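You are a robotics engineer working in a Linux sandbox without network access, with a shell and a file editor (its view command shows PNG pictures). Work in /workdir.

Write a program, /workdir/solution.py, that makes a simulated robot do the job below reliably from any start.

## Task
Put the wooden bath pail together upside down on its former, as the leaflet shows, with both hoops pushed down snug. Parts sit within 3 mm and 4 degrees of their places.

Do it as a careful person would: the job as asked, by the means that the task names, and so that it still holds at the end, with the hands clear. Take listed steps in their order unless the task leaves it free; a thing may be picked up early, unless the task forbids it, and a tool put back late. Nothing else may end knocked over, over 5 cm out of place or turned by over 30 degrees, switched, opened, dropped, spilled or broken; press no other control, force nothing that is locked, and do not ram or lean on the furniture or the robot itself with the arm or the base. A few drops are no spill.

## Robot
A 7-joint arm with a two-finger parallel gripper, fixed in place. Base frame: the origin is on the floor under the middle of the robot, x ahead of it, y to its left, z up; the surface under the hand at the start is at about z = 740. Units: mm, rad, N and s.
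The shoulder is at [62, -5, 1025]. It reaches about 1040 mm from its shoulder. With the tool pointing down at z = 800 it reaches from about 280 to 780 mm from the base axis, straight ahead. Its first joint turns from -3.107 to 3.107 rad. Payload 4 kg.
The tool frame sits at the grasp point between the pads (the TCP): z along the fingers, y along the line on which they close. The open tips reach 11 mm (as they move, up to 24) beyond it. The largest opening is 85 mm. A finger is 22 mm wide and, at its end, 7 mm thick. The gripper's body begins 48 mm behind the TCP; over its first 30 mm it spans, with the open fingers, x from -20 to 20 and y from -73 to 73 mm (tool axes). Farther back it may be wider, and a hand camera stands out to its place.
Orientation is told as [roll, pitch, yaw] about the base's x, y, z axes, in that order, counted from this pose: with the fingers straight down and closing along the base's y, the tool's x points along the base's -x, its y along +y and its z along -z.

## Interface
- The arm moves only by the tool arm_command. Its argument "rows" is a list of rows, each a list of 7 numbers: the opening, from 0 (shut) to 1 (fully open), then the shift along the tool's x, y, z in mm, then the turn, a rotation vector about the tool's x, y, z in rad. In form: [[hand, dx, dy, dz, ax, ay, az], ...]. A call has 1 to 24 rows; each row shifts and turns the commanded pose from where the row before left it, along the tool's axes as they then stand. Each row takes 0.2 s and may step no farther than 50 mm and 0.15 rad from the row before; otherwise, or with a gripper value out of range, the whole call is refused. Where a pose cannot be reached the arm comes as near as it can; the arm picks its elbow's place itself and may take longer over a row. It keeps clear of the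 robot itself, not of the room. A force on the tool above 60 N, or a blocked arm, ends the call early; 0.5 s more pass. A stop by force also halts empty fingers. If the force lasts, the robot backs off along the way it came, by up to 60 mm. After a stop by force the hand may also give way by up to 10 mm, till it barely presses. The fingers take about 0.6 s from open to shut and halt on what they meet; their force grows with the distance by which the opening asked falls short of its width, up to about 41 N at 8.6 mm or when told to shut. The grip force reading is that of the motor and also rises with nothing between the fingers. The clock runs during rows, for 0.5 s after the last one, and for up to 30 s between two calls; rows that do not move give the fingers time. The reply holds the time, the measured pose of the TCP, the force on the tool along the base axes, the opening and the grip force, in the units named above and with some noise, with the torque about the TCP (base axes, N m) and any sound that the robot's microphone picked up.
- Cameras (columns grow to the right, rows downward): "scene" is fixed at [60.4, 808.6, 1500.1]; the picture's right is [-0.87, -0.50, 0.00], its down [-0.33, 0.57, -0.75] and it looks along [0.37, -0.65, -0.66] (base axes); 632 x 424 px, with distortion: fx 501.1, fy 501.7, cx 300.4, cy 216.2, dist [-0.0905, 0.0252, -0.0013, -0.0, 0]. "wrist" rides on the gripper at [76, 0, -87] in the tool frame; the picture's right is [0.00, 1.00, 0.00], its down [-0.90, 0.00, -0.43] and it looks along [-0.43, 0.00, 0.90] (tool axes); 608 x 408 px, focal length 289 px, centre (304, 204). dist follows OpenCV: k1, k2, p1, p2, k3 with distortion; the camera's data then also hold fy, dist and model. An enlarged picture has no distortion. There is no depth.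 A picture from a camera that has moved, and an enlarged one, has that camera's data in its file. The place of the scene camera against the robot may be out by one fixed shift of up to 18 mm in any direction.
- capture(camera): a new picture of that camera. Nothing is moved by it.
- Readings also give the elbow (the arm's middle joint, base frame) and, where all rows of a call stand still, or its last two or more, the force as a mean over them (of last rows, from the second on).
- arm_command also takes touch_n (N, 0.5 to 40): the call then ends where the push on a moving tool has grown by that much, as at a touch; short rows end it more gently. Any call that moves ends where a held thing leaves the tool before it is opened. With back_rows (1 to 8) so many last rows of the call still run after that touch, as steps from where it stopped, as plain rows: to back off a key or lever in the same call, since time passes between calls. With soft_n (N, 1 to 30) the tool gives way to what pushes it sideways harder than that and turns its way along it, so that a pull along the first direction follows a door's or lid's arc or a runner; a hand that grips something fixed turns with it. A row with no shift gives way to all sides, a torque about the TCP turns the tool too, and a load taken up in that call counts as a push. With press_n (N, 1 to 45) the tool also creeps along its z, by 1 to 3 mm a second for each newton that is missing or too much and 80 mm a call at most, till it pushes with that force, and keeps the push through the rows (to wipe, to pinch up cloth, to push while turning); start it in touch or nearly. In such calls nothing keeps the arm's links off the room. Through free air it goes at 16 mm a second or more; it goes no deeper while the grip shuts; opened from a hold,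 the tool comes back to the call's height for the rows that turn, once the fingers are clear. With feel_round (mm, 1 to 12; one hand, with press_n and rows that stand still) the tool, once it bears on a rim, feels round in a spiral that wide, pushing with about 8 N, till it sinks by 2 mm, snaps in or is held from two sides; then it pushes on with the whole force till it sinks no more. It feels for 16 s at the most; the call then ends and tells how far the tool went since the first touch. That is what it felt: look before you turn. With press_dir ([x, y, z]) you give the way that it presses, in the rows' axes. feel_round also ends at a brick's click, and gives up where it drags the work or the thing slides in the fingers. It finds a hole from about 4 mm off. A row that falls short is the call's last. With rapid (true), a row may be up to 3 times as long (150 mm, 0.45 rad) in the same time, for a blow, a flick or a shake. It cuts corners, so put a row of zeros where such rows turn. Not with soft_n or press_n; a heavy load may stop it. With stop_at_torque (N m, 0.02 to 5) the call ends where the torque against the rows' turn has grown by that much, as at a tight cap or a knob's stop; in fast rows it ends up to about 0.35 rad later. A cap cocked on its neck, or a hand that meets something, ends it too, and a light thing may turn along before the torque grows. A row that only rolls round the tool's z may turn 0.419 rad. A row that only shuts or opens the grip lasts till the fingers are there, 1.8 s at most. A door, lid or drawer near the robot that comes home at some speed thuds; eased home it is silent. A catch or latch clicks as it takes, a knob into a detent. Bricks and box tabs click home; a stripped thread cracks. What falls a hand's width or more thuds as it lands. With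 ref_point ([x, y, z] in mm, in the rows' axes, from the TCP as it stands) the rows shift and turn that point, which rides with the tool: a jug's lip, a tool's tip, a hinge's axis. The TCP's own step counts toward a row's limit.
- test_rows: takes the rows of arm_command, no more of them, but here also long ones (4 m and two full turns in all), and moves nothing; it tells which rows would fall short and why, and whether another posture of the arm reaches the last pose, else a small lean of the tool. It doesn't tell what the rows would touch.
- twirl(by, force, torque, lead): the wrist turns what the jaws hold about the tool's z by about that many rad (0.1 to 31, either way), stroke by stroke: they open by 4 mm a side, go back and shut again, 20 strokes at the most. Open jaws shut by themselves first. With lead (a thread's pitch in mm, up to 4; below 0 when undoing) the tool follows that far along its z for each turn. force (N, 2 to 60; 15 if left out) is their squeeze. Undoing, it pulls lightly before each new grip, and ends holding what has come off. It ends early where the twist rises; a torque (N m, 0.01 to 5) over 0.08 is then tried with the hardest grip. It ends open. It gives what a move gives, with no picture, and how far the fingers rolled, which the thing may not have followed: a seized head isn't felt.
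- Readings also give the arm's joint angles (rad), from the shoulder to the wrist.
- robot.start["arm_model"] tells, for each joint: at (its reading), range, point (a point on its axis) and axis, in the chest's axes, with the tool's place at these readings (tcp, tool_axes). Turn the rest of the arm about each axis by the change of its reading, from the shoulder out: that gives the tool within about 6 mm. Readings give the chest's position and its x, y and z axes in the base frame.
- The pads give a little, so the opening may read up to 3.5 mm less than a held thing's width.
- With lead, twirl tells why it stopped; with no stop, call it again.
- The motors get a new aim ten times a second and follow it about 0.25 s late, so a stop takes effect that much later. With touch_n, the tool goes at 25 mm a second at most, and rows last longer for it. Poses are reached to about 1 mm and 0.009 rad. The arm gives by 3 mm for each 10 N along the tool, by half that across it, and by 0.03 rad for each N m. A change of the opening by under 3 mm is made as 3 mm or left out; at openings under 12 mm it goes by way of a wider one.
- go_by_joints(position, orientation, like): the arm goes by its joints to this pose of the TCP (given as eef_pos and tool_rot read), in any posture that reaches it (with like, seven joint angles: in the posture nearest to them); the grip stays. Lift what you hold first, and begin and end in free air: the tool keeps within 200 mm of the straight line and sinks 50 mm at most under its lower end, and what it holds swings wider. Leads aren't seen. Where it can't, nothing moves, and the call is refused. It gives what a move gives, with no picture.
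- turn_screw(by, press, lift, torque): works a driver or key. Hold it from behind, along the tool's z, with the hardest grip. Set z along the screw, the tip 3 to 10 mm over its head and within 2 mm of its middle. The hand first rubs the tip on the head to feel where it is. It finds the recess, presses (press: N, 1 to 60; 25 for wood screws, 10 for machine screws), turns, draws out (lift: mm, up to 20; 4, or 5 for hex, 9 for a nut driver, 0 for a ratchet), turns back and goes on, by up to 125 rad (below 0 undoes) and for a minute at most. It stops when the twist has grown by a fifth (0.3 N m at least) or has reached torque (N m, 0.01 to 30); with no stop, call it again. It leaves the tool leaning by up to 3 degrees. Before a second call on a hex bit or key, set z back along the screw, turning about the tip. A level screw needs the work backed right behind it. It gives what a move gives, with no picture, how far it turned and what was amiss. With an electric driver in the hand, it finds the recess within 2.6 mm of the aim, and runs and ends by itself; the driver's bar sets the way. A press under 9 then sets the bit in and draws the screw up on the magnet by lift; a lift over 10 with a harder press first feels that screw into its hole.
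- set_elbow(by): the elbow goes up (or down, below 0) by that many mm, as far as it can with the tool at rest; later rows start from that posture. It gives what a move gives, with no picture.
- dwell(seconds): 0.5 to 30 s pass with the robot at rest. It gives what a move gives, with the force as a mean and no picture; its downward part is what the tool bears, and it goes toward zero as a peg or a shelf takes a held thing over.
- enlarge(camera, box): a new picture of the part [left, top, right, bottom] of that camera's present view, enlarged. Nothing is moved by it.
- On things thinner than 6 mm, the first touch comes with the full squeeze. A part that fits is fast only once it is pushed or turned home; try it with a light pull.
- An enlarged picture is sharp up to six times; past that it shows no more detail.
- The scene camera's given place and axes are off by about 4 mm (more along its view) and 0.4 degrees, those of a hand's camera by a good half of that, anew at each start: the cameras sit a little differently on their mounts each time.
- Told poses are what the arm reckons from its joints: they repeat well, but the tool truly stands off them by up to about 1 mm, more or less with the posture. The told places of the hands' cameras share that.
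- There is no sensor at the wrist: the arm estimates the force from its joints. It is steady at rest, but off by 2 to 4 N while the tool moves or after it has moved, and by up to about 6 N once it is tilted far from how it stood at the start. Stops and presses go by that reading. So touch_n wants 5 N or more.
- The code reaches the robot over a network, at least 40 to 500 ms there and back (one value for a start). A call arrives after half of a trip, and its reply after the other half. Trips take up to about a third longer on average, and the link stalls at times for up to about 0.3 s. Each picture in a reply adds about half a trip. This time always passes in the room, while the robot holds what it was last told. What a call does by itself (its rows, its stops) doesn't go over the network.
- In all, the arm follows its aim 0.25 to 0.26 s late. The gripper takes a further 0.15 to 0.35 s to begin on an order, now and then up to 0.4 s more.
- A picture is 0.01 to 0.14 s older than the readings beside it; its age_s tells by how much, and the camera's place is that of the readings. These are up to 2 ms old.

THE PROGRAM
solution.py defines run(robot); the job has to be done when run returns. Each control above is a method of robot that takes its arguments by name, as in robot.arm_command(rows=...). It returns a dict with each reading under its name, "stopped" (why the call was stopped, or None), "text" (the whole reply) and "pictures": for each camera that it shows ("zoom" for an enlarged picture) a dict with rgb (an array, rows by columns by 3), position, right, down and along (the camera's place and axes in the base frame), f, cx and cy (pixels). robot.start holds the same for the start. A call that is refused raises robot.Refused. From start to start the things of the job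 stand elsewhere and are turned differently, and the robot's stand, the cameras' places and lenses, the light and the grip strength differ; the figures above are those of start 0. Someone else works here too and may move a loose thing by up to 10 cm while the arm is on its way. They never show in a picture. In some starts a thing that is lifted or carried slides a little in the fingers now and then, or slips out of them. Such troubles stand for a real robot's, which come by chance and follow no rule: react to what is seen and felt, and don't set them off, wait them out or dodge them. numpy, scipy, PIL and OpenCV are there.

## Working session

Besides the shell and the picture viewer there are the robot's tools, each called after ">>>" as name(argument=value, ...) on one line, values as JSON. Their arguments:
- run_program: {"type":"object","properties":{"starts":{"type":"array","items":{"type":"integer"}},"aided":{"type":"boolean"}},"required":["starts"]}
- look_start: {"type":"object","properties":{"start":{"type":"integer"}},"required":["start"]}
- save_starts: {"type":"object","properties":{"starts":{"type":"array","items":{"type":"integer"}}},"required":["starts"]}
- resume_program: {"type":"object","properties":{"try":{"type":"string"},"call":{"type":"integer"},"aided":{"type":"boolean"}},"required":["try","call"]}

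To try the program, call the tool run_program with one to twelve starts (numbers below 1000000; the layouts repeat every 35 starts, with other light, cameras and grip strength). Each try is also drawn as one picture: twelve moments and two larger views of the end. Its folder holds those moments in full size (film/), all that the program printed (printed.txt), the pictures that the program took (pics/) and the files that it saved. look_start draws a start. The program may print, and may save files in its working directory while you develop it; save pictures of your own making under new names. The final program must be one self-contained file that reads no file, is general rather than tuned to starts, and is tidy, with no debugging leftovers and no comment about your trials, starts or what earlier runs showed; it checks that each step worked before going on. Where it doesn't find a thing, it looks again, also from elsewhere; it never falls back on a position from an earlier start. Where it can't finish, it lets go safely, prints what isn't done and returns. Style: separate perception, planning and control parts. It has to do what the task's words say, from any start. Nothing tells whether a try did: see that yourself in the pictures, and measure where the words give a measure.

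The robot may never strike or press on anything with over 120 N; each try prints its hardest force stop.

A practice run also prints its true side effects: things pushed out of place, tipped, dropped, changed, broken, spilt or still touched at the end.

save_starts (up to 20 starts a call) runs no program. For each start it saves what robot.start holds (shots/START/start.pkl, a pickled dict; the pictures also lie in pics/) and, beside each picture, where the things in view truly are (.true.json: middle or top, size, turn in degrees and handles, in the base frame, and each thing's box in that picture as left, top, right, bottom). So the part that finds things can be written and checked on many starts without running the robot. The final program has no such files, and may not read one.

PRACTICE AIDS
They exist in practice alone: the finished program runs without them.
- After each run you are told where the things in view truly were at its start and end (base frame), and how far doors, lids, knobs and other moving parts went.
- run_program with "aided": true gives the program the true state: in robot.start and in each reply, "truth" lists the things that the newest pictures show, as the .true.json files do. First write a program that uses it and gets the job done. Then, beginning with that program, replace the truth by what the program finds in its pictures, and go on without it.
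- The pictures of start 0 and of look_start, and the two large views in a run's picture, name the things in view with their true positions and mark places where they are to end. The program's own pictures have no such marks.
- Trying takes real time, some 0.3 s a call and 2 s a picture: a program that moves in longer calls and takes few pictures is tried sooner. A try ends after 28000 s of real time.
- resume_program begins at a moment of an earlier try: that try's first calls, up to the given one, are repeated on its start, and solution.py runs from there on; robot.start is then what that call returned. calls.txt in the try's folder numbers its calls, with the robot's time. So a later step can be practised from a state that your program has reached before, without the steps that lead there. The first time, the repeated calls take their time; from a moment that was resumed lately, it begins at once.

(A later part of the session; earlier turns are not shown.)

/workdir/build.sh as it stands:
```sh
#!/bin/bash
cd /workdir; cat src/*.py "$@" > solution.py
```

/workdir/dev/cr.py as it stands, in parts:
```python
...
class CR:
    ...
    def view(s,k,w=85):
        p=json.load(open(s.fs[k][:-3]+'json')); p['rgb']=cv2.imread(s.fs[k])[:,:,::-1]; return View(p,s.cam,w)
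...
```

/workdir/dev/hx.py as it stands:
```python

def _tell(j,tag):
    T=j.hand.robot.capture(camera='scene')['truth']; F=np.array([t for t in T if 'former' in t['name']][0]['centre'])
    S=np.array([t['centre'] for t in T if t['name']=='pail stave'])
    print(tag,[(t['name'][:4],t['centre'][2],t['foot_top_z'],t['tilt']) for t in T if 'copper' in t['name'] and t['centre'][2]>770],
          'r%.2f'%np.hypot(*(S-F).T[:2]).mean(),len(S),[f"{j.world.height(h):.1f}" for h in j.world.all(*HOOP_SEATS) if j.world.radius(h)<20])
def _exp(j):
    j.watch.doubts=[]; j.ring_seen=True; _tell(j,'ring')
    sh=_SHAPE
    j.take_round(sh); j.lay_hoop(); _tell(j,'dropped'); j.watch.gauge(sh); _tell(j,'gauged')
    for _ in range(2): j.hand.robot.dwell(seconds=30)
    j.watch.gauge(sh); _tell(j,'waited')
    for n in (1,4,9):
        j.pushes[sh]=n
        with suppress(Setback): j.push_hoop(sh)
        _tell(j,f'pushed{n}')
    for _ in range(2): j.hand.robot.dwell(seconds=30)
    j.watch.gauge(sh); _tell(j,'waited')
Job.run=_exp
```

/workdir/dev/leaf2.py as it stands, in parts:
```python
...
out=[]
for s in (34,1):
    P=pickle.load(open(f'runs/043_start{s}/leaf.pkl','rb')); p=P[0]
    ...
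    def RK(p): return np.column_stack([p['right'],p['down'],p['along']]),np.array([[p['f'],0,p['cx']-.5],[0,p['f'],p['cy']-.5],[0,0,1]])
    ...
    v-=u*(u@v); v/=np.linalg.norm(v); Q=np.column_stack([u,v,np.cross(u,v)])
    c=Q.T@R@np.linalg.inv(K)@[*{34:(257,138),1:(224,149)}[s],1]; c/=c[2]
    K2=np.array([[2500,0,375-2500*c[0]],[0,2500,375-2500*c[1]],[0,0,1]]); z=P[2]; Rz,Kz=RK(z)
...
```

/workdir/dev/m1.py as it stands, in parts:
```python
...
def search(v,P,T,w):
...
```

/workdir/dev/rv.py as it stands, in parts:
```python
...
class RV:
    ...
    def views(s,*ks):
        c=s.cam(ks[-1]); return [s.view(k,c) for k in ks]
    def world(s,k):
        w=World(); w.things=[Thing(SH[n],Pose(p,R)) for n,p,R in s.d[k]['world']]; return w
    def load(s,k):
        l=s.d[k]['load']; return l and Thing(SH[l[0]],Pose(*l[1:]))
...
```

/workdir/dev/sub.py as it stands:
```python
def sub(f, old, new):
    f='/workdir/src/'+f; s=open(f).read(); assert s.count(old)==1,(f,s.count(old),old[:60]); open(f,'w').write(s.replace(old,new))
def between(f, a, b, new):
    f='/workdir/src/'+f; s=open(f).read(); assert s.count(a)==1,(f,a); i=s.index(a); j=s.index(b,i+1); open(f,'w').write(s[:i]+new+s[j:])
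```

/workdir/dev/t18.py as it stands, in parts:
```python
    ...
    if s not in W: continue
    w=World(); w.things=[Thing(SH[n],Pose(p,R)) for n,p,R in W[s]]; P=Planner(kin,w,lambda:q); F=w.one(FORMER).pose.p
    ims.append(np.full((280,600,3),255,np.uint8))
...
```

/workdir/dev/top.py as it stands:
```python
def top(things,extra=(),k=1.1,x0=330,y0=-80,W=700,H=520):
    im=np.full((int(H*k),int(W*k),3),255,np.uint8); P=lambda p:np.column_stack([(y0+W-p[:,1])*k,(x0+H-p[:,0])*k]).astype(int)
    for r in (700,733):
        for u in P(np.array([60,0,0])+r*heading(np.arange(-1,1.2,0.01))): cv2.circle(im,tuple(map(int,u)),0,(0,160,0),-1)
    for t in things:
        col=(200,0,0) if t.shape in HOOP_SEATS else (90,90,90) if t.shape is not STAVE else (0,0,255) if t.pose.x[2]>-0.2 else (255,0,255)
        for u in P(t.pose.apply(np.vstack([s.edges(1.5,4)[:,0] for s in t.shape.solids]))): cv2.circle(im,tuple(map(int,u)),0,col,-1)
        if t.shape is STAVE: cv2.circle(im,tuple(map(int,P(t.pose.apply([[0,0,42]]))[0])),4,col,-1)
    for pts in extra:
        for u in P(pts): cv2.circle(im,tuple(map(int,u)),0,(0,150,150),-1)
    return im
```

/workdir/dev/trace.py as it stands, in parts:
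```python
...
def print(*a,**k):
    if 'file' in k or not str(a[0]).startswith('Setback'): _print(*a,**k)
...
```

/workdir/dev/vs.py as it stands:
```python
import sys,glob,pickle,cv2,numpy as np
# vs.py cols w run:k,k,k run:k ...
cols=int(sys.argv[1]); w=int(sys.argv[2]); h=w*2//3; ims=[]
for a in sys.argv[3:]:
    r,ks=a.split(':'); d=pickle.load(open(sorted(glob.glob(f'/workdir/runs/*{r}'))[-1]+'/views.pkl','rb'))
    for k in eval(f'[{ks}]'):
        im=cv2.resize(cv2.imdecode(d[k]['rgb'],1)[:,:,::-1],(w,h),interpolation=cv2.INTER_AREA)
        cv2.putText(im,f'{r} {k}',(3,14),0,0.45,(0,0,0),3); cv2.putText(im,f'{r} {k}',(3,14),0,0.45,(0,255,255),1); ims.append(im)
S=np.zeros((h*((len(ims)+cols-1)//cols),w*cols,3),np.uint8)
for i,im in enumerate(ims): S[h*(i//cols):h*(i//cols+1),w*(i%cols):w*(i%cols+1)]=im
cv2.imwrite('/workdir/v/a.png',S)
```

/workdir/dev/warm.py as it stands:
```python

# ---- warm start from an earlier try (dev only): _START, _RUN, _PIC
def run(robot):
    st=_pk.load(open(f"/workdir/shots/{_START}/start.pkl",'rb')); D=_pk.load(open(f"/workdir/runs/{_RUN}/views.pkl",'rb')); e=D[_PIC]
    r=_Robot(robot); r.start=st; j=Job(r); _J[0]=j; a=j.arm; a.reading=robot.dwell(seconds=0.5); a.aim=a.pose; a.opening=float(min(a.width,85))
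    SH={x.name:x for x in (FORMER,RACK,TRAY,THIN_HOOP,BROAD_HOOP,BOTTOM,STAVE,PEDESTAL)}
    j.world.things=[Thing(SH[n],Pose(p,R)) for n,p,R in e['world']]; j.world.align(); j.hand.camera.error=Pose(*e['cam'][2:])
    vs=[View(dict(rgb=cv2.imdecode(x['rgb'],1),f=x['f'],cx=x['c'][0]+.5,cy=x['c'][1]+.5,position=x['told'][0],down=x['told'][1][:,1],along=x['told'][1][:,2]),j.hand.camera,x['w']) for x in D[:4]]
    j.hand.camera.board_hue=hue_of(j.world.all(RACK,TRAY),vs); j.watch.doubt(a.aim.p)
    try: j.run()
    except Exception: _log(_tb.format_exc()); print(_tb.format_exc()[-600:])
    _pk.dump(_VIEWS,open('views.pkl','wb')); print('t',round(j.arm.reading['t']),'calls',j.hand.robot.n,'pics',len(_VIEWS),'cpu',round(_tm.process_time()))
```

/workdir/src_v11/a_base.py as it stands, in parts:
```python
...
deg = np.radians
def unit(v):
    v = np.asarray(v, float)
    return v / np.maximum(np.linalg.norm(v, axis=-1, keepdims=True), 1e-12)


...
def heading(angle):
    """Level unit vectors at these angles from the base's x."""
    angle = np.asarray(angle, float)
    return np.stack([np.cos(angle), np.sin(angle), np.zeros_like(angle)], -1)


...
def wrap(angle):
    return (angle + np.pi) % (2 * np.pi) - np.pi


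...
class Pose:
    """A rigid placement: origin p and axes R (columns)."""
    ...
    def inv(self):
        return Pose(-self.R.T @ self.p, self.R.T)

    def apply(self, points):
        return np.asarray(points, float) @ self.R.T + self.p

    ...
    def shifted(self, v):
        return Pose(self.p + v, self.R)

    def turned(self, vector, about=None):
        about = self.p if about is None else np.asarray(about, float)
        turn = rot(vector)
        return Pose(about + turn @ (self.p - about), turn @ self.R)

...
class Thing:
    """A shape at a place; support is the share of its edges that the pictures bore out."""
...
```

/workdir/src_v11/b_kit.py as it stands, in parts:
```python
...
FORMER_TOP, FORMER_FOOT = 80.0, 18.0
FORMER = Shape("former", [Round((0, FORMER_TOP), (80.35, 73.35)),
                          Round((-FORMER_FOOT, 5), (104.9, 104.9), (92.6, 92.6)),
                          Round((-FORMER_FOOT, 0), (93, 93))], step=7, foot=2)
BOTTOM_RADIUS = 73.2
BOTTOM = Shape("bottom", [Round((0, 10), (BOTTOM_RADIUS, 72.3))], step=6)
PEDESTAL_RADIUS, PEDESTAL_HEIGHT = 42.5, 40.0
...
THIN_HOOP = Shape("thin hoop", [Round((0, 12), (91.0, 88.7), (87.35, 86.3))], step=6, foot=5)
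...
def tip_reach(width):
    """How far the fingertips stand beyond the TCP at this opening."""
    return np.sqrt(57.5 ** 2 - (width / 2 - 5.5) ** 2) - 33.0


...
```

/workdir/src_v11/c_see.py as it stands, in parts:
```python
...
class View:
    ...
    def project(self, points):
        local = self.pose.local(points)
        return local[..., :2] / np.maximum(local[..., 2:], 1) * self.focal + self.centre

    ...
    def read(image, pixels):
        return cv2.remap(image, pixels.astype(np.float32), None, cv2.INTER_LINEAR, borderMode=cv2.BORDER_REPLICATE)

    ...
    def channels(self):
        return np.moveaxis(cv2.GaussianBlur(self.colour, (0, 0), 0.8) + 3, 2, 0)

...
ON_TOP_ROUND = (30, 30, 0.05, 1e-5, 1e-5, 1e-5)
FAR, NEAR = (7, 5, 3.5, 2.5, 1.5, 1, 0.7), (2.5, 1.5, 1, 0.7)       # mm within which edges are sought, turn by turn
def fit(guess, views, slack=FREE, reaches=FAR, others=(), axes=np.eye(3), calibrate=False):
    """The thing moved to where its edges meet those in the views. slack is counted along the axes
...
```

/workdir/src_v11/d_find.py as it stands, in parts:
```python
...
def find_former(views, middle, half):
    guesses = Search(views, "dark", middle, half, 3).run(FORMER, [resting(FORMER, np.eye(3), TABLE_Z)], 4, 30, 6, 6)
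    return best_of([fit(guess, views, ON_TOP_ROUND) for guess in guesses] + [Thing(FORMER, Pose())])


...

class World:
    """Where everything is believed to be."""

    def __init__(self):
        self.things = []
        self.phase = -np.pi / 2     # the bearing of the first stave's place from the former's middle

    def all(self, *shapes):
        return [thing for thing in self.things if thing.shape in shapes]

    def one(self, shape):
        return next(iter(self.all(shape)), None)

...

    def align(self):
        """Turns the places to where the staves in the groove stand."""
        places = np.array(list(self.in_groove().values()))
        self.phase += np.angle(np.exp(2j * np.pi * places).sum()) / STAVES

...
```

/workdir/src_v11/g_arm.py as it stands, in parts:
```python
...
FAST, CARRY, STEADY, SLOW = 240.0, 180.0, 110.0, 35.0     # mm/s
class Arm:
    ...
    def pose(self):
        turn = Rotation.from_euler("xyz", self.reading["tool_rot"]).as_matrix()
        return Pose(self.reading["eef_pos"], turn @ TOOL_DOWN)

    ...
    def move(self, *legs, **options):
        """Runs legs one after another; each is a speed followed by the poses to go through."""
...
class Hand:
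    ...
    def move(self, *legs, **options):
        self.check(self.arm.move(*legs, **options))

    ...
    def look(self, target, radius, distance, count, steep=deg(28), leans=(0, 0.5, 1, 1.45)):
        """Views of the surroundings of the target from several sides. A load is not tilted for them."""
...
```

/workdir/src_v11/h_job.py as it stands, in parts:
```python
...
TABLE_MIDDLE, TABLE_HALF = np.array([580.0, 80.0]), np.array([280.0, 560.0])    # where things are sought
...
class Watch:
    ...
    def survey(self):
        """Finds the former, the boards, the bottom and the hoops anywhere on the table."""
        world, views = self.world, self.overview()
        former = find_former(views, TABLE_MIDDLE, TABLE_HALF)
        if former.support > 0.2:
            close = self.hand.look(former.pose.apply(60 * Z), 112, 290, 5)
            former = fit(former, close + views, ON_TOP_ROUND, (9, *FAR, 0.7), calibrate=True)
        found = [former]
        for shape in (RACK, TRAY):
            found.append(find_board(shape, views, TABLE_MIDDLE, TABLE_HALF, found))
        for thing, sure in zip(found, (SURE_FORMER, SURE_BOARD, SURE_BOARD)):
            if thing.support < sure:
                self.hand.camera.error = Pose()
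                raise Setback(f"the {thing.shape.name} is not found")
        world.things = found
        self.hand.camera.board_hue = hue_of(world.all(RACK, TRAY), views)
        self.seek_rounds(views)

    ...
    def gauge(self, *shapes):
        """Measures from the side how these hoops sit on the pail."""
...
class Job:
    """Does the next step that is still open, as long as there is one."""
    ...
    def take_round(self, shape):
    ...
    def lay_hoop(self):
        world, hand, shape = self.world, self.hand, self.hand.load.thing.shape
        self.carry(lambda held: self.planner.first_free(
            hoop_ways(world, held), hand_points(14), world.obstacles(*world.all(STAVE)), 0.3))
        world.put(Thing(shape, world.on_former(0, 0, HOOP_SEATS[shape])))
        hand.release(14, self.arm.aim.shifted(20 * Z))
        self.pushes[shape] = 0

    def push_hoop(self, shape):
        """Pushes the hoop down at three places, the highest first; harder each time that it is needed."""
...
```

```bash
cd /workdir && cat > /tmp/s.py <<'EOF'
_START=1049; _RUN='042_start1049'; _PIC=101
def _exp(j):
    j.watch.doubts=[]; j.ring_seen=True; sh=THIN_HOOP; h=j.hand
    rel=h.release
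    def release(o,back):
        a=j.arm.aim; tip=a.apply(Z*tip_reach(3)); out=unit((tip-j.world.one(FORMER).pose.p)*[1,1,0])
        up=a.turned(np.cross(out,Z)*deg(11),tip).shifted(2.5*Z-3.5*out); h.move((SLOW,up),(SLOW,up),(SLOW,up)); _tell(j,'tilted'); rel(o,up.shifted(20*Z))
    j.take_round(sh); h.release=release; j.lay_hoop(); j.watch.gauge(sh); _tell(j,'gauged')
    j.push_hoop(sh); _tell(j,'pushed')
Job.run=_exp
EOF
./build.sh dev/trace.py dev/warm.py dev/hx.py /tmp/s.py
```

```text
(no output)
```

>>> resume_program(try="042_start1049", call=354, aided=true)

```text
start 1049: the program ran to its end; ended at 723 s after 60 calls; force stops 0; side effects: none; picture: runs/049_start1049/film.png
truly, at the start (base frame, mm): pail former middle [487.0, 107.0, 789.0], turned -96.0 degrees; pail bottom middle [403.0, -136.0, 791.0], turned -89.0 degrees; pail stave middle [369.0, 536.0, 796.0], turned 180.0 degrees; pail stave middle [369.0, 473.0, 796.0], turned 180.0 degrees; pail stave middle [509.0, 552.0, 752.0], turned -47.0 degrees; pail stave middle [369.0, 347.0, 796.0], turned 180.0 degrees; pail stave middle [369.0, 284.0, 796.0], turned 180.0 degrees; pail stave middle [429.0, 536.0, 796.0], turned 180.0 degrees; pail stave middle [429.0, 473.0, 796.0], turned 180.0 degrees; pail stave middle [429.0, 410.0, 796.0], turned 180.0 degrees; pail stave middle [429.0, 347.0, 796.0], turned 180.0 degrees; pail stave middle [429.0, 284.0, 796.0], turned 180.0 degrees; thin copper hoop middle [613.0, 382.0, 752.0], turned -122.0 degrees; broad copper hoop middle [568.0, -254.0, 756.0], turned -162.0 degrees; stave rack middle [505.0, 410.0, 758.0], turned -90.0 degrees
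truly, at the end (base frame, mm): pail former middle [487.0, 107.0, 789.0], turned -96.0 degrees; pail bottom middle [487.0, 107.0, 843.0], turned -80.0 degrees; pail stave middle [413.0, 82.0, 808.0], turned -162.0 degrees; pail stave middle [441.0, 170.0, 808.0], turned 126.0 degrees; pail stave middle [441.0, 43.0, 808.0], turned -126.0 degrees; pail stave middle [562.0, 131.0, 808.0], turned 18.0 degrees; pail stave middle [534.0, 43.0, 808.0], turned -54.0 degrees; pail stave middle [413.0, 131.0, 808.0], turned 162.0 degrees; pail stave middle [487.0, 185.0, 808.0], turned 90.0 degrees; pail stave middle [534.0, 170.0, 808.0], turned 54.0 degrees; pail stave middle [562.0, 82.0, 808.0], turned -18.0 degrees; pail stave middle [487.0, 28.0, 808.0], turned -90.0 degrees; thin copper hoop middle [487.0, 107.0, 781.0], turned -143.0 degrees; broad copper hoop middle [568.0, -254.0, 756.0], turned -162.0 degrees; hoop board middle [489.0, -180.0, 763.0], turned -89.0 degrees; stave rack middle [505.0, 410.0, 758.0], turned -90.0 degrees
tilted [('thin', 848.0, [817.0, 880.0], 12)] r79.26 10 ['19.5']
gauged [('thin', 781.0, [774.0, 788.0], 1)] r78.70 10 ['15.8']
pushed [('thin', 781.0, [774.0, 788.0], 1)] r78.55 10 ['15.5']
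t 721 calls 59 pics 15 cpu 6
```

```bash
cd /workdir && ./build.sh && cat > dev/yaw.py <<'EOF'
import glob,re,collections,json,numpy as np
def truth(k):
    T={}
    for f in glob.glob(f'/workdir/shots/{k%35}/pics/*.true.json'):
        d=json.load(open(f))
        for t in (d if isinstance(d,list) else d.get('things',d)): T[t['name']]=t
    return T
if __name__=='__main__':
  R=collections.defaultdict(list)
  for f in sorted(glob.glob('runs/*/trace.txt')):
    n,s=re.search(r'(\d+)_start(\d+)',f).groups()
    if not 24<=int(n)<=42: continue
    t=open(f).read()
    def hs(k): return [float(z)-758 for z,a,sup in re.findall(r'put '+k+r' hoop\[ *[-\d.]+ +[-\d.]+ +([\d.]+) *\] t([\d.]+) s([\d.]+)',t) if float(sup)>0 and 765<float(z)<860]
    a,b=hs('thin'),hs('broad')
    if a and b: R[int(s)%35].append((a[-1],b[-1]))
  Y={k:truth(k)['pail former']['yaw']+90 for k in R}
  print('; '.join(f"L{k} {Y[k]:.0f}: {np.mean(R[k],0)[0]:.1f}/{np.mean(R[k],0)[1]:.1f}" for k in sorted(R,key=Y.get)))
EOF
python3 dev/yaw.py
```

```text
L14 -7: 15.4/60.9; L4 -7: 15.1/60.1; L34 -6: 15.7/61.2; L2 -6: 15.0/61.2; L0 -6: 15.3/62.5; L33 -5: 16.4/61.2; L28 -4: 15.6/61.6; L21 -4: 17.4/62.1; L12 -3: 17.1/62.2; L10 -3: 17.5/62.5; L23 -2: 17.4/62.8; L30 -2: 17.9/62.5; L19 -2: 17.5/61.3; L1 -1: 18.1/62.8; L5 -1: 17.9/63.2; L26 -1: 17.9/63.1; L32 -1: 18.4/63.4; L13 -1: 17.7/63.0; L29 0: 18.0/62.7; L25 0: 17.9/62.4; L6 1: 17.9/63.0; L7 1: 16.5/62.0; L17 2: 17.8/62.9; L31 3: 17.4/62.0; L27 3: 17.4/61.0; L16 6: 13.7/61.7; L11 6: 15.0/60.2; L15 6: 15.0/59.3; L24 7: 16.7/61.2; L20 9: 17.8/62.6; L8 88: 16.5/60.9; L22 101: 14.5/61.3; L3 172: 16.3/61.6; L9 191: 17.9/62.5; L18 262: 17.5/61.5
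```

```bash
cd /workdir && python3 dev/vs.py 3 520 042_start1049:4,5 042_start1024:4,6 042_start1040:4 042_start1042:4
```

```text
(no output)
```

View /workdir/v/a.png

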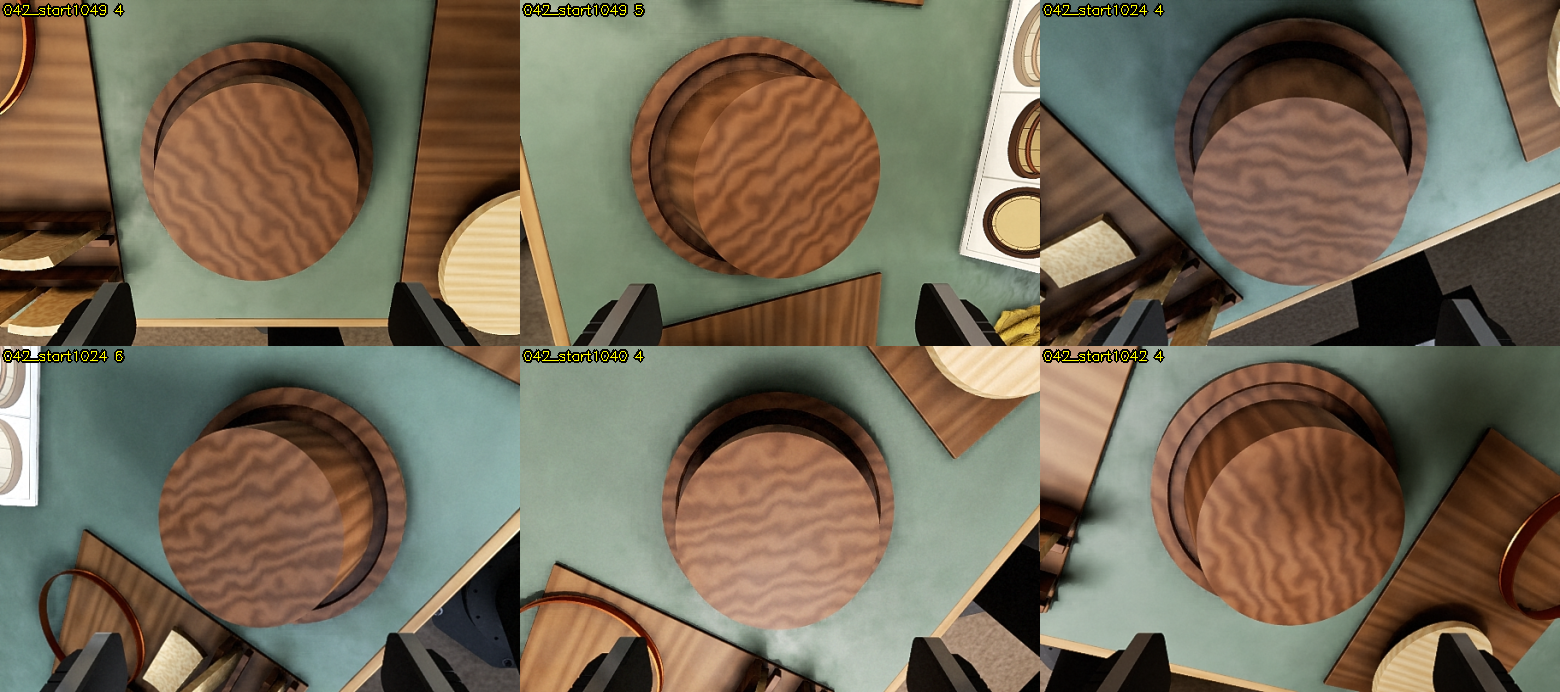

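```bash
cd /workdir && grep -n "class View" -A75 src/c_see.py | cut -d- -f2- | cut -c1-130
```

```text
40:class View:
    """One picture of the wrist camera, with the place from which it was taken."""

    def __init__(self, picture, camera, opening):
        self.camera, self.told, self.opening = camera, Camera.told_pose(picture), opening
        self.focal, self.centre = picture["f"], np.array([picture["cx"], picture["cy"]]) - 0.5
        self.colour = picture["rgb"].astype(np.float32)
        self.size = np.array(self.colour.shape[1::-1])
        self.tool = self.told @ camera.told.inv()
        self.fingers = Thing(fingers(round(opening)), self.tool)
        self.load = []          # what the fingers held, where it hides other things

    pose = property(lambda self: self.told @ self.camera.error)

    def project(self, points):
        local = self.pose.local(points)
        return local[..., :2] / np.maximum(local[..., 2:], 1) * self.focal + self.centre

    def frames(self, points, border=4):
        pixels = self.project(points)
        return ((pixels > border) & (pixels < self.size - 1 - border)).all(-1)

    @staticmethod
    def read(image, pixels):
        return cv2.remap(image, pixels.astype(np.float32), None, cv2.INTER_LINEAR, borderMode=cv2.BORDER_REPLICATE)

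    def open_part(self, things):
        """1 for the pixels that look past the fingers, their load and these things."""
        mask = np.ones(self.colour.shape[:2], np.float32)
        bodies = [self.tool.apply(list(product(*zip(box.low - 1.5, box.high + 1.5))))
                  for box in self.fingers.shape.solids]
        for points in bodies + [thing.pose.apply(thing.shape.skin) for thing in (*self.load, *things)]:
            cv2.fillConvexPoly(mask, cv2.convexHull(np.clip(self.project(points), -1e4, 1e4).astype(np.int32)), 0)
        mask[[0, -1]] = mask[:, [0, -1]] = 0
        return mask

    @cached_property
    def channels(self):
        return np.moveaxis(cv2.GaussianBlur(self.colour, (0, 0), 0.8) + 3, 2, 0)

    @property
    def hue(self):
        """Of each reddish pixel, in degrees, less what comes of its brightness."""
        red, green, blue = self.channels
        return 60 * (green - blue + 1) / (np.maximum(red - blue, 0) + 1) - 0.04 * green

    def likeness(self, material):
        """From 0 to 1, how much each pixel looks like an edge, copper, dark wood, pale wood or lit pale wood."""
        red, green, blue = self.channels
        if material == "edge":
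            return cv2.GaussianBlur(np.minimum(np.hypot(*np.gradient(green + blue)) / 25, 1), (0, 0), 1.2)
        warmth = np.log(red / green)
        if material in ("copper", "dark"):
            return np.interp(warmth, (0.45, 0.85) if material == "copper" else (0.08, 0.22), (0, 1)).astype(np.float32)
        likeness = np.interp(warmth, (0.16, 0.26), (1, 0)) * np.interp(green, (125, 180), (0, 1))
        if material == "pale":
            yellow = np.interp(self.hue - self.camera.board_hue, (2.5, 5.3), (0, 1))
            yellow *= np.interp(green, (40, 70), (0, 1))
            likeness = np.maximum(likeness, cv2.morphologyEx(yellow, cv2.MORPH_OPEN, np.ones((3, 3), np.uint8)))
        return (likeness * np.interp(warmth, (-0.08, -0.02), (0, 1))).astype(np.float32)

    def material(self, material, things=()):
        """Two layers: the likeness of what is seen past the fingers and the things, and 1 for those pixels."""
        mask = self.open_part(things)
        return np.dstack([self.likeness(material) * mask, mask])

    @cached_property
    def pale_wood(self):
        return self.material("pale")

    def visible_edges(self, thing, others):
        """Which of the thing's edge points can be seen, and are not run together with another edge."""
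        edges = thing.shape.edges
        points = thing.pose.apply(edges[:, 0])
        sight = unit(thing.pose.local(self.pose.p) - edges[:, 0])
        facing = np.sort(np.einsum("nij,nj->ni", edges[:, 2:], sight), 1)
```

```bash
cd /workdir && cat > dev/t20.py <<'EOF'
exec(open('/workdir/dev/rv.py').read()); from yaw import truth
D={}
for d in sorted(glob.glob('/workdir/runs/0[234]*/views.pkl')):
    name=d.split('/')[-2]; n,s=int(name[:3]),int(name.split('start')[1])
    if n<24 or n>42: continue
    try:
        r=RV(name)
        if r.d[0]['world'] or not r.d[9]['world'] or r.d[8]['world']: continue
        D[s]=(r.d[4:9],r.d[9]['cam'],r.world(9).one(FORMER).pose.p,truth(s)['pail former']['yaw'])
    except Exception as e: print(name,e)
pickle.dump(D,open('/workdir/dev/formers.pkl','wb')); print(len(D))
EOF
python3 dev/t20.py; cat > dev/t21.py <<'EOF'
exec(open('/workdir/dev/rv.py').read())
D=pickle.load(open('/workdir/dev/formers.pkl','rb'))
def views_of(s):
    r=RV.__new__(RV); r.d=[dict(e,cam=D[s][1]) for e in D[s][0]]; return r.views(0,1,2,3,4)
def grain(v,p):
    g=np.arange(-68,68.1,0.7); x,y=np.meshgrid(g,g)
    face=np.log(v.read(v.colour.sum(2),v.project(p+np.dstack([x,y,0*x+80])))+10)
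    face=cv2.GaussianBlur(face,(0,0),1.5)
    gy,gx=np.gradient(face); G=(gx+1j*gy)[np.hypot(x,y)<65]
    return (G**2).sum()/(abs(G)**2).sum()
def facets(v,p,N=30):
    a=deg(np.arange(0,360,0.5)); r=np.arange(70.8,76,0.1)
    im=v.read(v.colour,v.project(p+80*Z+heading(a)[:,None]*r[None,:,None]))
    e=np.linalg.norm(np.gradient(cv2.GaussianBlur(im,(0,0),2.0),axis=1),axis=2)
    k=e.argmax(1); w=np.minimum(e.max(1),3); rr=r[k]
    from scipy.ndimage import uniform_filter1d
    d=np.clip(rr-uniform_filter1d(rr,24,mode='wrap'),-.5,.5)
    return 2*(w*d*np.exp(1j*N*a)).sum()/w.sum()
if __name__=='__main__':
    O=[]
    for s in D:
        V=views_of(s); p,y=D[s][2:]
        g=[grain(v,p)*np.exp(-2j*deg(y)) for v in V]; f=[facets(v,p)*np.exp(-30j*deg(y)) for v in V]
        O.append((s,np.degrees(np.angle(sum(g)))/2,abs(np.mean(g)),np.degrees(np.angle(sum(f)))/30,abs(np.mean(f)),*[abs(np.mean([facets(v,p,N) for v in V])) for N in (20,24,32,40,60)]))
    O=np.array(O); print(O[:8]); print(O.mean(0),O.std(0),O.min(0),O.max(0),sep='\n')
EOF
python3 dev/t21.py
```

```text
90
[[ 12.    42.93   0.7   -0.55   0.     0.02   0.02   0.02   0.01   0.01]
 [ 14.    43.71   0.72   1.65   0.01   0.01   0.01   0.01   0.01   0.02]
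 [ 34.    43.56   0.72  -3.71   0.     0.01   0.01   0.     0.01   0.02]
 [106.    42.92   0.72   5.04   0.02   0.01   0.01   0.01   0.02   0.02]
 [107.    42.65   0.71  -3.53   0.     0.01   0.     0.01   0.01   0.03]
 [109.    43.27   0.7   -2.67   0.01   0.03   0.01   0.01   0.01   0.02]
 [111.    42.8    0.69  -5.52   0.02   0.01   0.02   0.02   0.02   0.02]
 [113.    43.38   0.72  -3.94   0.02   0.01   0.01   0.01   0.01   0.02]]
[550.02  43.1    0.71   0.24   0.01   0.01   0.01   0.01   0.01   0.02]
[440.71   0.35   0.01   3.54   0.01   0.01   0.01   0.01   0.01   0.  ]
[ 2.   42.28  0.68 -5.94  0.    0.    0.    0.    0.    0.01]
[1049.     43.77    0.72    5.96    0.03    0.03    0.04    0.03    0.03    0.03]
```

```bash
cd /workdir && python3 - <<'EOF'
s=open('dev/leaf2.py').read()
s=s.replace("for s in (34,1):","for s in (34,):").replace("{34:(257,138),1:(224,149)}","{34:(318,165)}")
s=s[:s.index("    K2=")]+'''    K2=np.array([[1300,0,760-1300*c[0]],[0,1300,390-1300*c[1]],[0,0,1]]); im=np.zeros((800,1500,3),np.uint8)
    for z in P:
        Rz,Kz=RK(z); H=K2@Q.T@Rz@np.linalg.inv(Kz); w=cv2.warpPerspective(z['rgb'][...,::-1],H,(1500,800),flags=cv2.INTER_CUBIC)
        m=cv2.erode(cv2.warpPerspective(np.ones((408,608),np.uint8),H,(1500,800)),np.ones((7,7)))>0; im[m]=w[m]
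cv2.imwrite('v/a.png',im)
'''
exec(s)
EOF
```

```text
[-4.83281034e-02 -9.98831282e-01  6.81590037e-04] [-0.50286416  0.02362421 -0.86404255] 0.00011695326209241796
```

View /workdir/v/a.png

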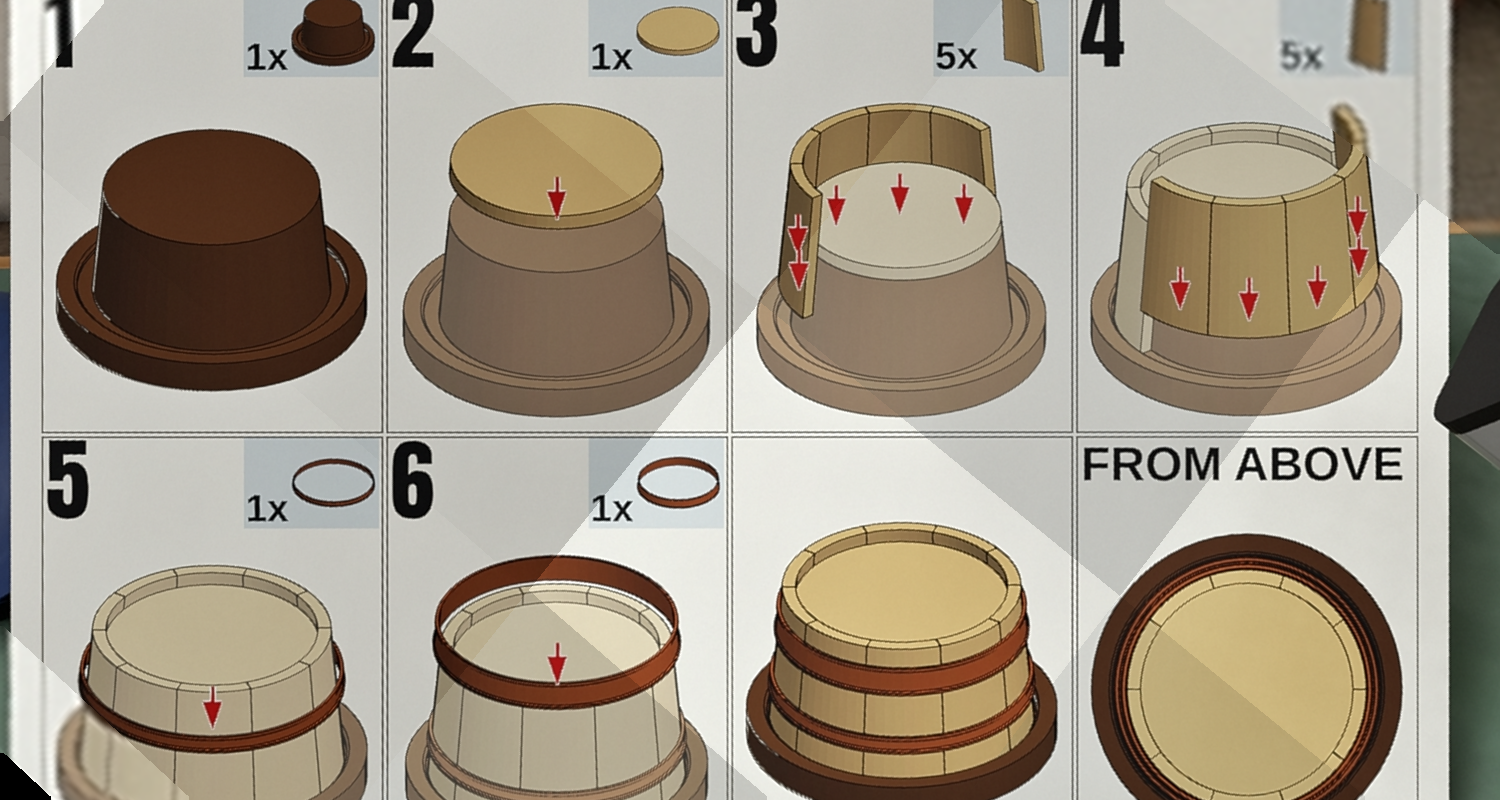

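```bash
cd /workdir && python3 - <<'EOF'
import glob,pickle,numpy as np
n=0
for d in sorted(glob.glob('runs/0[234]*/views.pkl')):
    D=pickle.load(open(d,'rb')); n+=1
    for nm in ('former','rack','hoop board'):
        P=[(k,p) for k,e in enumerate(D) for s,p,R in e['world'] if s==nm]
        J=[(b[0],(b[1]-a[1])[:2].round().tolist()) for a,b in zip(P,P[1:]) if np.linalg.norm(a[1]-b[1])>12]
        if J: print(d.split('/')[1],nm,len(D),J[:3])
print(n)
EOF
grep -n "def hue_of" -B2 -A12 src/d_find.py | cut -d- -f2-; grep -n "def wrap" -A3 src/a_base.py
```

```text
025_start109 rack 544 [(305, [-17.0, 1.0]), (366, [12.0, -2.0])]
025_start111 rack 1107 [(444, [-16.0, 3.0]), (764, [13.0, -1.0])]
026_start161 hoop board 521 [(68, [26.0, -0.0])]
029_start243 hoop board 231 [(179, [25.0, 1.0])]
036_start1007 hoop board 416 [(214, [-39.0, -3.0]), (274, [39.0, 1.0])]
041_start1024 former 185 [(173, [-110.0, 135.0])]
041_start1024 rack 185 [(173, [-14.0, 70.0])]
041_start1036 former 143 [(135, [-43.0, 137.0])]
123


95:def hue_of(boards, views):
    """The middling hue of the boards' wood."""
    points = np.vstack([board.pose.apply(board.shape.solids[0].skin(14)) for board in boards])[None]
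    layers = [view.read(np.dstack([view.hue, view.material("dark")]), view.project(points))[0] for view in views]
    hue, dark, _ = np.vstack(layers).T
    return np.median(hue[dark >= 0.9 * dark.max()])


def fit_round(guess, views, others):
    """The bottom or a hoop, fitted from a rough guess. A hoop counts only if the other one fits worse."""
    thing = fit(fit(guess, views, ON_TOP_ROUND, FAR, others), views, FREE_ROUND, FAR[2:], others)
    thing = polish(thing, views, FREE_ROUND, others, 10)
    if guess.shape not in HOOP_SEATS:
48:def wrap(angle):
49-    return (angle + np.pi) % (2 * np.pi) - np.pi
50-
51-
```

```bash
cd /workdir && grep -n "SURE_FORMER.*=" src/*.py; python3 - <<'EOF'
exec(open('/workdir/dev/sub.py').read())
sub('b_kit.py','''BOTTOM_RADIUS = 73.2
''','''# Its side has slight ridges, one of them at this angle to the grain on its top. With the staves' middles on ridges,
# snug hoops sit as high as the leaflet shows them; otherwise they sink deeper.
RIDGES, RIDGE_OFF_GRAIN = 30, deg(46.9)

BOTTOM_RADIUS = 73.2
''')
sub('d_find.py','''def fit_round(guess, views, others):''','''def grain_of(former, views):
    """The bearing along which the wood's grain runs on the former's top."""
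    x, y = np.mgrid[-68:68:0.7, -68:68:0.7]
    top = former.pose.p + np.dstack([x, y, np.full(x.shape, FORMER_TOP)])
    faces = [np.log(view.read(view.channels.sum(0), view.project(top))) for view in views]
    slope_x, slope_y = np.median([np.gradient(cv2.GaussianBlur(face, (0, 0), 1.2)) for face in faces], 0)
    return np.angle(np.sum((slope_y - 1j * slope_x)[np.hypot(x, y) < 65] ** 2)) / 2


def fit_round(guess, views, others):''')
sub('d_find.py','''    def align(self):
''','''    def align_with_ridges(self, grain):
        """Turns the places onto the nearest ridges of a former with this grain."""
        self.phase += wrap(RIDGES * (grain + RIDGE_OFF_GRAIN - self.phase)) / RIDGES

    def align(self):
''')
sub('h_job.py','''        former = find_former(views, TABLE_MIDDLE, TABLE_HALF)
        if former.support > 0.2:
            close = self.hand.look(former.pose.apply(60 * Z), 112, 290, 5)
            former = fit(former, close + views, ON_TOP_ROUND, (9, *FAR, 0.7), calibrate=True)
''','''        former = find_former(views, TABLE_MIDDLE, TABLE_HALF)
        if former.support > 0.2:
            close = self.hand.look(former.pose.apply(60 * Z), 112, 290, 5)
            former = fit(former, close + views, ON_TOP_ROUND, (9, *FAR, 0.7), calibrate=True)
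            world.align_with_ridges(grain_of(former, close))
''')
EOF
python3 - <<'EOF'
__name__='x'
exec(open('/workdir/dev/t21.py').read())
O=np.array([np.degrees(wrap(2*(deg(D[s][3])-grain_of(Thing(FORMER,Pose(D[s][2])),views_of(s))))/2) for s in D]); print(O.mean(),O.std(),O.min(),O.max())
EOF
```

```text
src/d_find.py:8:SURE_STAVE, LIKELY_STAVE, SURE_ROUND, SURE_FORMER, SURE_BOARD = 0.53, 0.36, 0.45, 0.3, 0.2
46.92490103028195 0.49613788277161863 45.77245332794675 48.75025063185723
```

```bash
cd /workdir && python3 - <<'EOF'
exec(open('/workdir/dev/sub.py').read())
between('d_find.py','''    faces = [np.log(view.read(view.channels''','''def fit_round(guess''','''    faces = [cv2.GaussianBlur(view.read(view.channels.sum(0), view.project(top)), (0, 0), 1.2) for view in views]
    slope_x, slope_y = np.gradient(np.log(faces), axis=(1, 2))
    lines = (slope_y - 1j * slope_x)[:, np.hypot(x, y) < 65] ** 2
    return np.angle(np.sum(lines.sum(1) / np.abs(lines).sum(1))) / 2


''')
sub('d_find.py','''        self.phase += wrap(RIDGES * (grain + RIDGE_OFF_GRAIN - self.phase)) / RIDGES
''','''        self.phase = FIRST_PLACE + wrap(RIDGES * (grain + RIDGE_OFF_GRAIN - FIRST_PLACE)) / RIDGES
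''')
sub('d_find.py','''        self.phase = -np.pi / 2     # the bearing of the first stave's place from the former's middle
''','''        self.phase = FIRST_PLACE    # the bearing of the first stave's place from the former's middle
''')
sub('d_find.py','''class World:
''','''FIRST_PLACE = deg(-90)          # the ring of staves begins on the side away from the rack


class World:
''')
EOF
grep -n "def grain_of" -A12 src/d_find.py | cut -d- -f2-; grep -n "^FIRST_PLACE" -B7 -A3 src/d_find.py | cut -d- -f2- | cut -c1-100
python3 - <<'EOF'
__name__='x'
exec(open('/workdir/dev/t21.py').read())
O=np.array([np.degrees(wrap(2*(deg(D[s][3])-grain_of(Thing(FORMER,Pose(D[s][2])),views_of(s))))/2) for s in D]); print(O.mean(),O.std(),O.min(),O.max())
EOF
for ph in 96 84; do sed -e "s/w=World(); /w=World(); w.phase=deg(-$ph); /" -e "s#v/a.png#v/b.png#" dev/t18.py > /tmp/t18_$ph.py; nohup python3 /tmp/t18_$ph.py "range(35)" > /tmp/t18_$ph.txt 2>&1 & done; sleep 420; for ph in 96 84; do wc -l /tmp/t18_$ph.txt; grep "STUCK\|HIGH\|Error" /tmp/t18_$ph.txt | cut -c1-300; done
```

```text
103:def grain_of(former, views):
    """The bearing along which the wood's grain runs on the former's top."""
    x, y = np.mgrid[-68:68:0.7, -68:68:0.7]
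    top = former.pose.p + np.dstack([x, y, np.full(x.shape, FORMER_TOP)])
    faces = [cv2.GaussianBlur(view.read(view.channels.sum(0), view.project(top)), (0, 0), 1.2) for view in views]
    slope_x, slope_y = np.gradient(np.log(faces), axis=(1, 2))
    lines = (slope_y - 1j * slope_x)[:, np.hypot(x, y) < 65] ** 2
    return np.angle(np.sum(lines.sum(1) / np.abs(lines).sum(1))) / 2


def fit_round(guess, views, others):
    """The bottom or a hoop, fitted from a rough guess. A hoop counts only if the other one fits worse."""
    thing = fit(fit(guess, views, ON_TOP_ROUND, FAR, others), views, FREE_ROUND, FAR[2:], others)
    if held.shape is STAVE and not by_edges:
        tipped = [refit(seen.at(seen.pose.turned(-seen.pose.y * tip, pads))) for tip in deg([3, 6, 9
        seen = max([seen] + [one for one in tipped if one.support > seen.support + 0.08],
                   key=lambda one: merit(one) + paleness(one.pose.apply(STAVE.core[::5]), [view], ()
    return Thing(held.shape, seen.pose, seen.support)


90)          # the ring of staves begins on the side away from the rack


class World:
46.82871121058221 0.34848441699394833 46.17426353407601 47.68470014020022
30 /tmp/t18_96.txt
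30 /tmp/t18_84.txt
```

```bash
cd /workdir && sed -i 's/deg(46.9)/deg(46.8)/' src/b_kit.py && python3 - <<'EOF'
import re
for f in ('t18','t18_96','t18_84'):
    L=[(l.split()[0],*map(int,m)) for l in open(f'/tmp/{f}.txt') for m in re.findall(r' (?:\d+|-):(-?\d+)/(-?\d+)@(\d+)\^(\d+)',l)]
    print(f,len(L),'high',[(x[0],x[4]) for x in L if x[4]>70],'tight',[(x[0],x[2]) for x in L if x[2]<9 and x[3]>3])
EOF
awk 'length>120' src/*.py; cp -r src src_v12; ./build.sh dev/trace.py; python3 -c "
print([ (s,s%35) for s in range(1050,1085) if s%35 in (0,2,4,8,11,14,15,16,22,28,33,34)])"
```

```text
t18 300 high [('16', 124), ('16', 124), ('19', 124), ('19', 124), ('26', 121), ('30', 124), ('30', 124)] tight [('26', -4)]
t18_96 300 high [('16', 124), ('16', 124), ('19', 124), ('19', 124), ('26', 121), ('30', 124), ('30', 124)] tight [('26', -4)]
t18_84 300 high [('16', 124), ('16', 124), ('19', 124), ('19', 134), ('26', 121), ('30', 124), ('30', 115)] tight [('26', -4)]
[(1050, 0), (1052, 2), (1054, 4), (1058, 8), (1061, 11), (1064, 14), (1065, 15), (1066, 16), (1072, 22), (1078, 28), (1083, 33), (1084, 34)]
```

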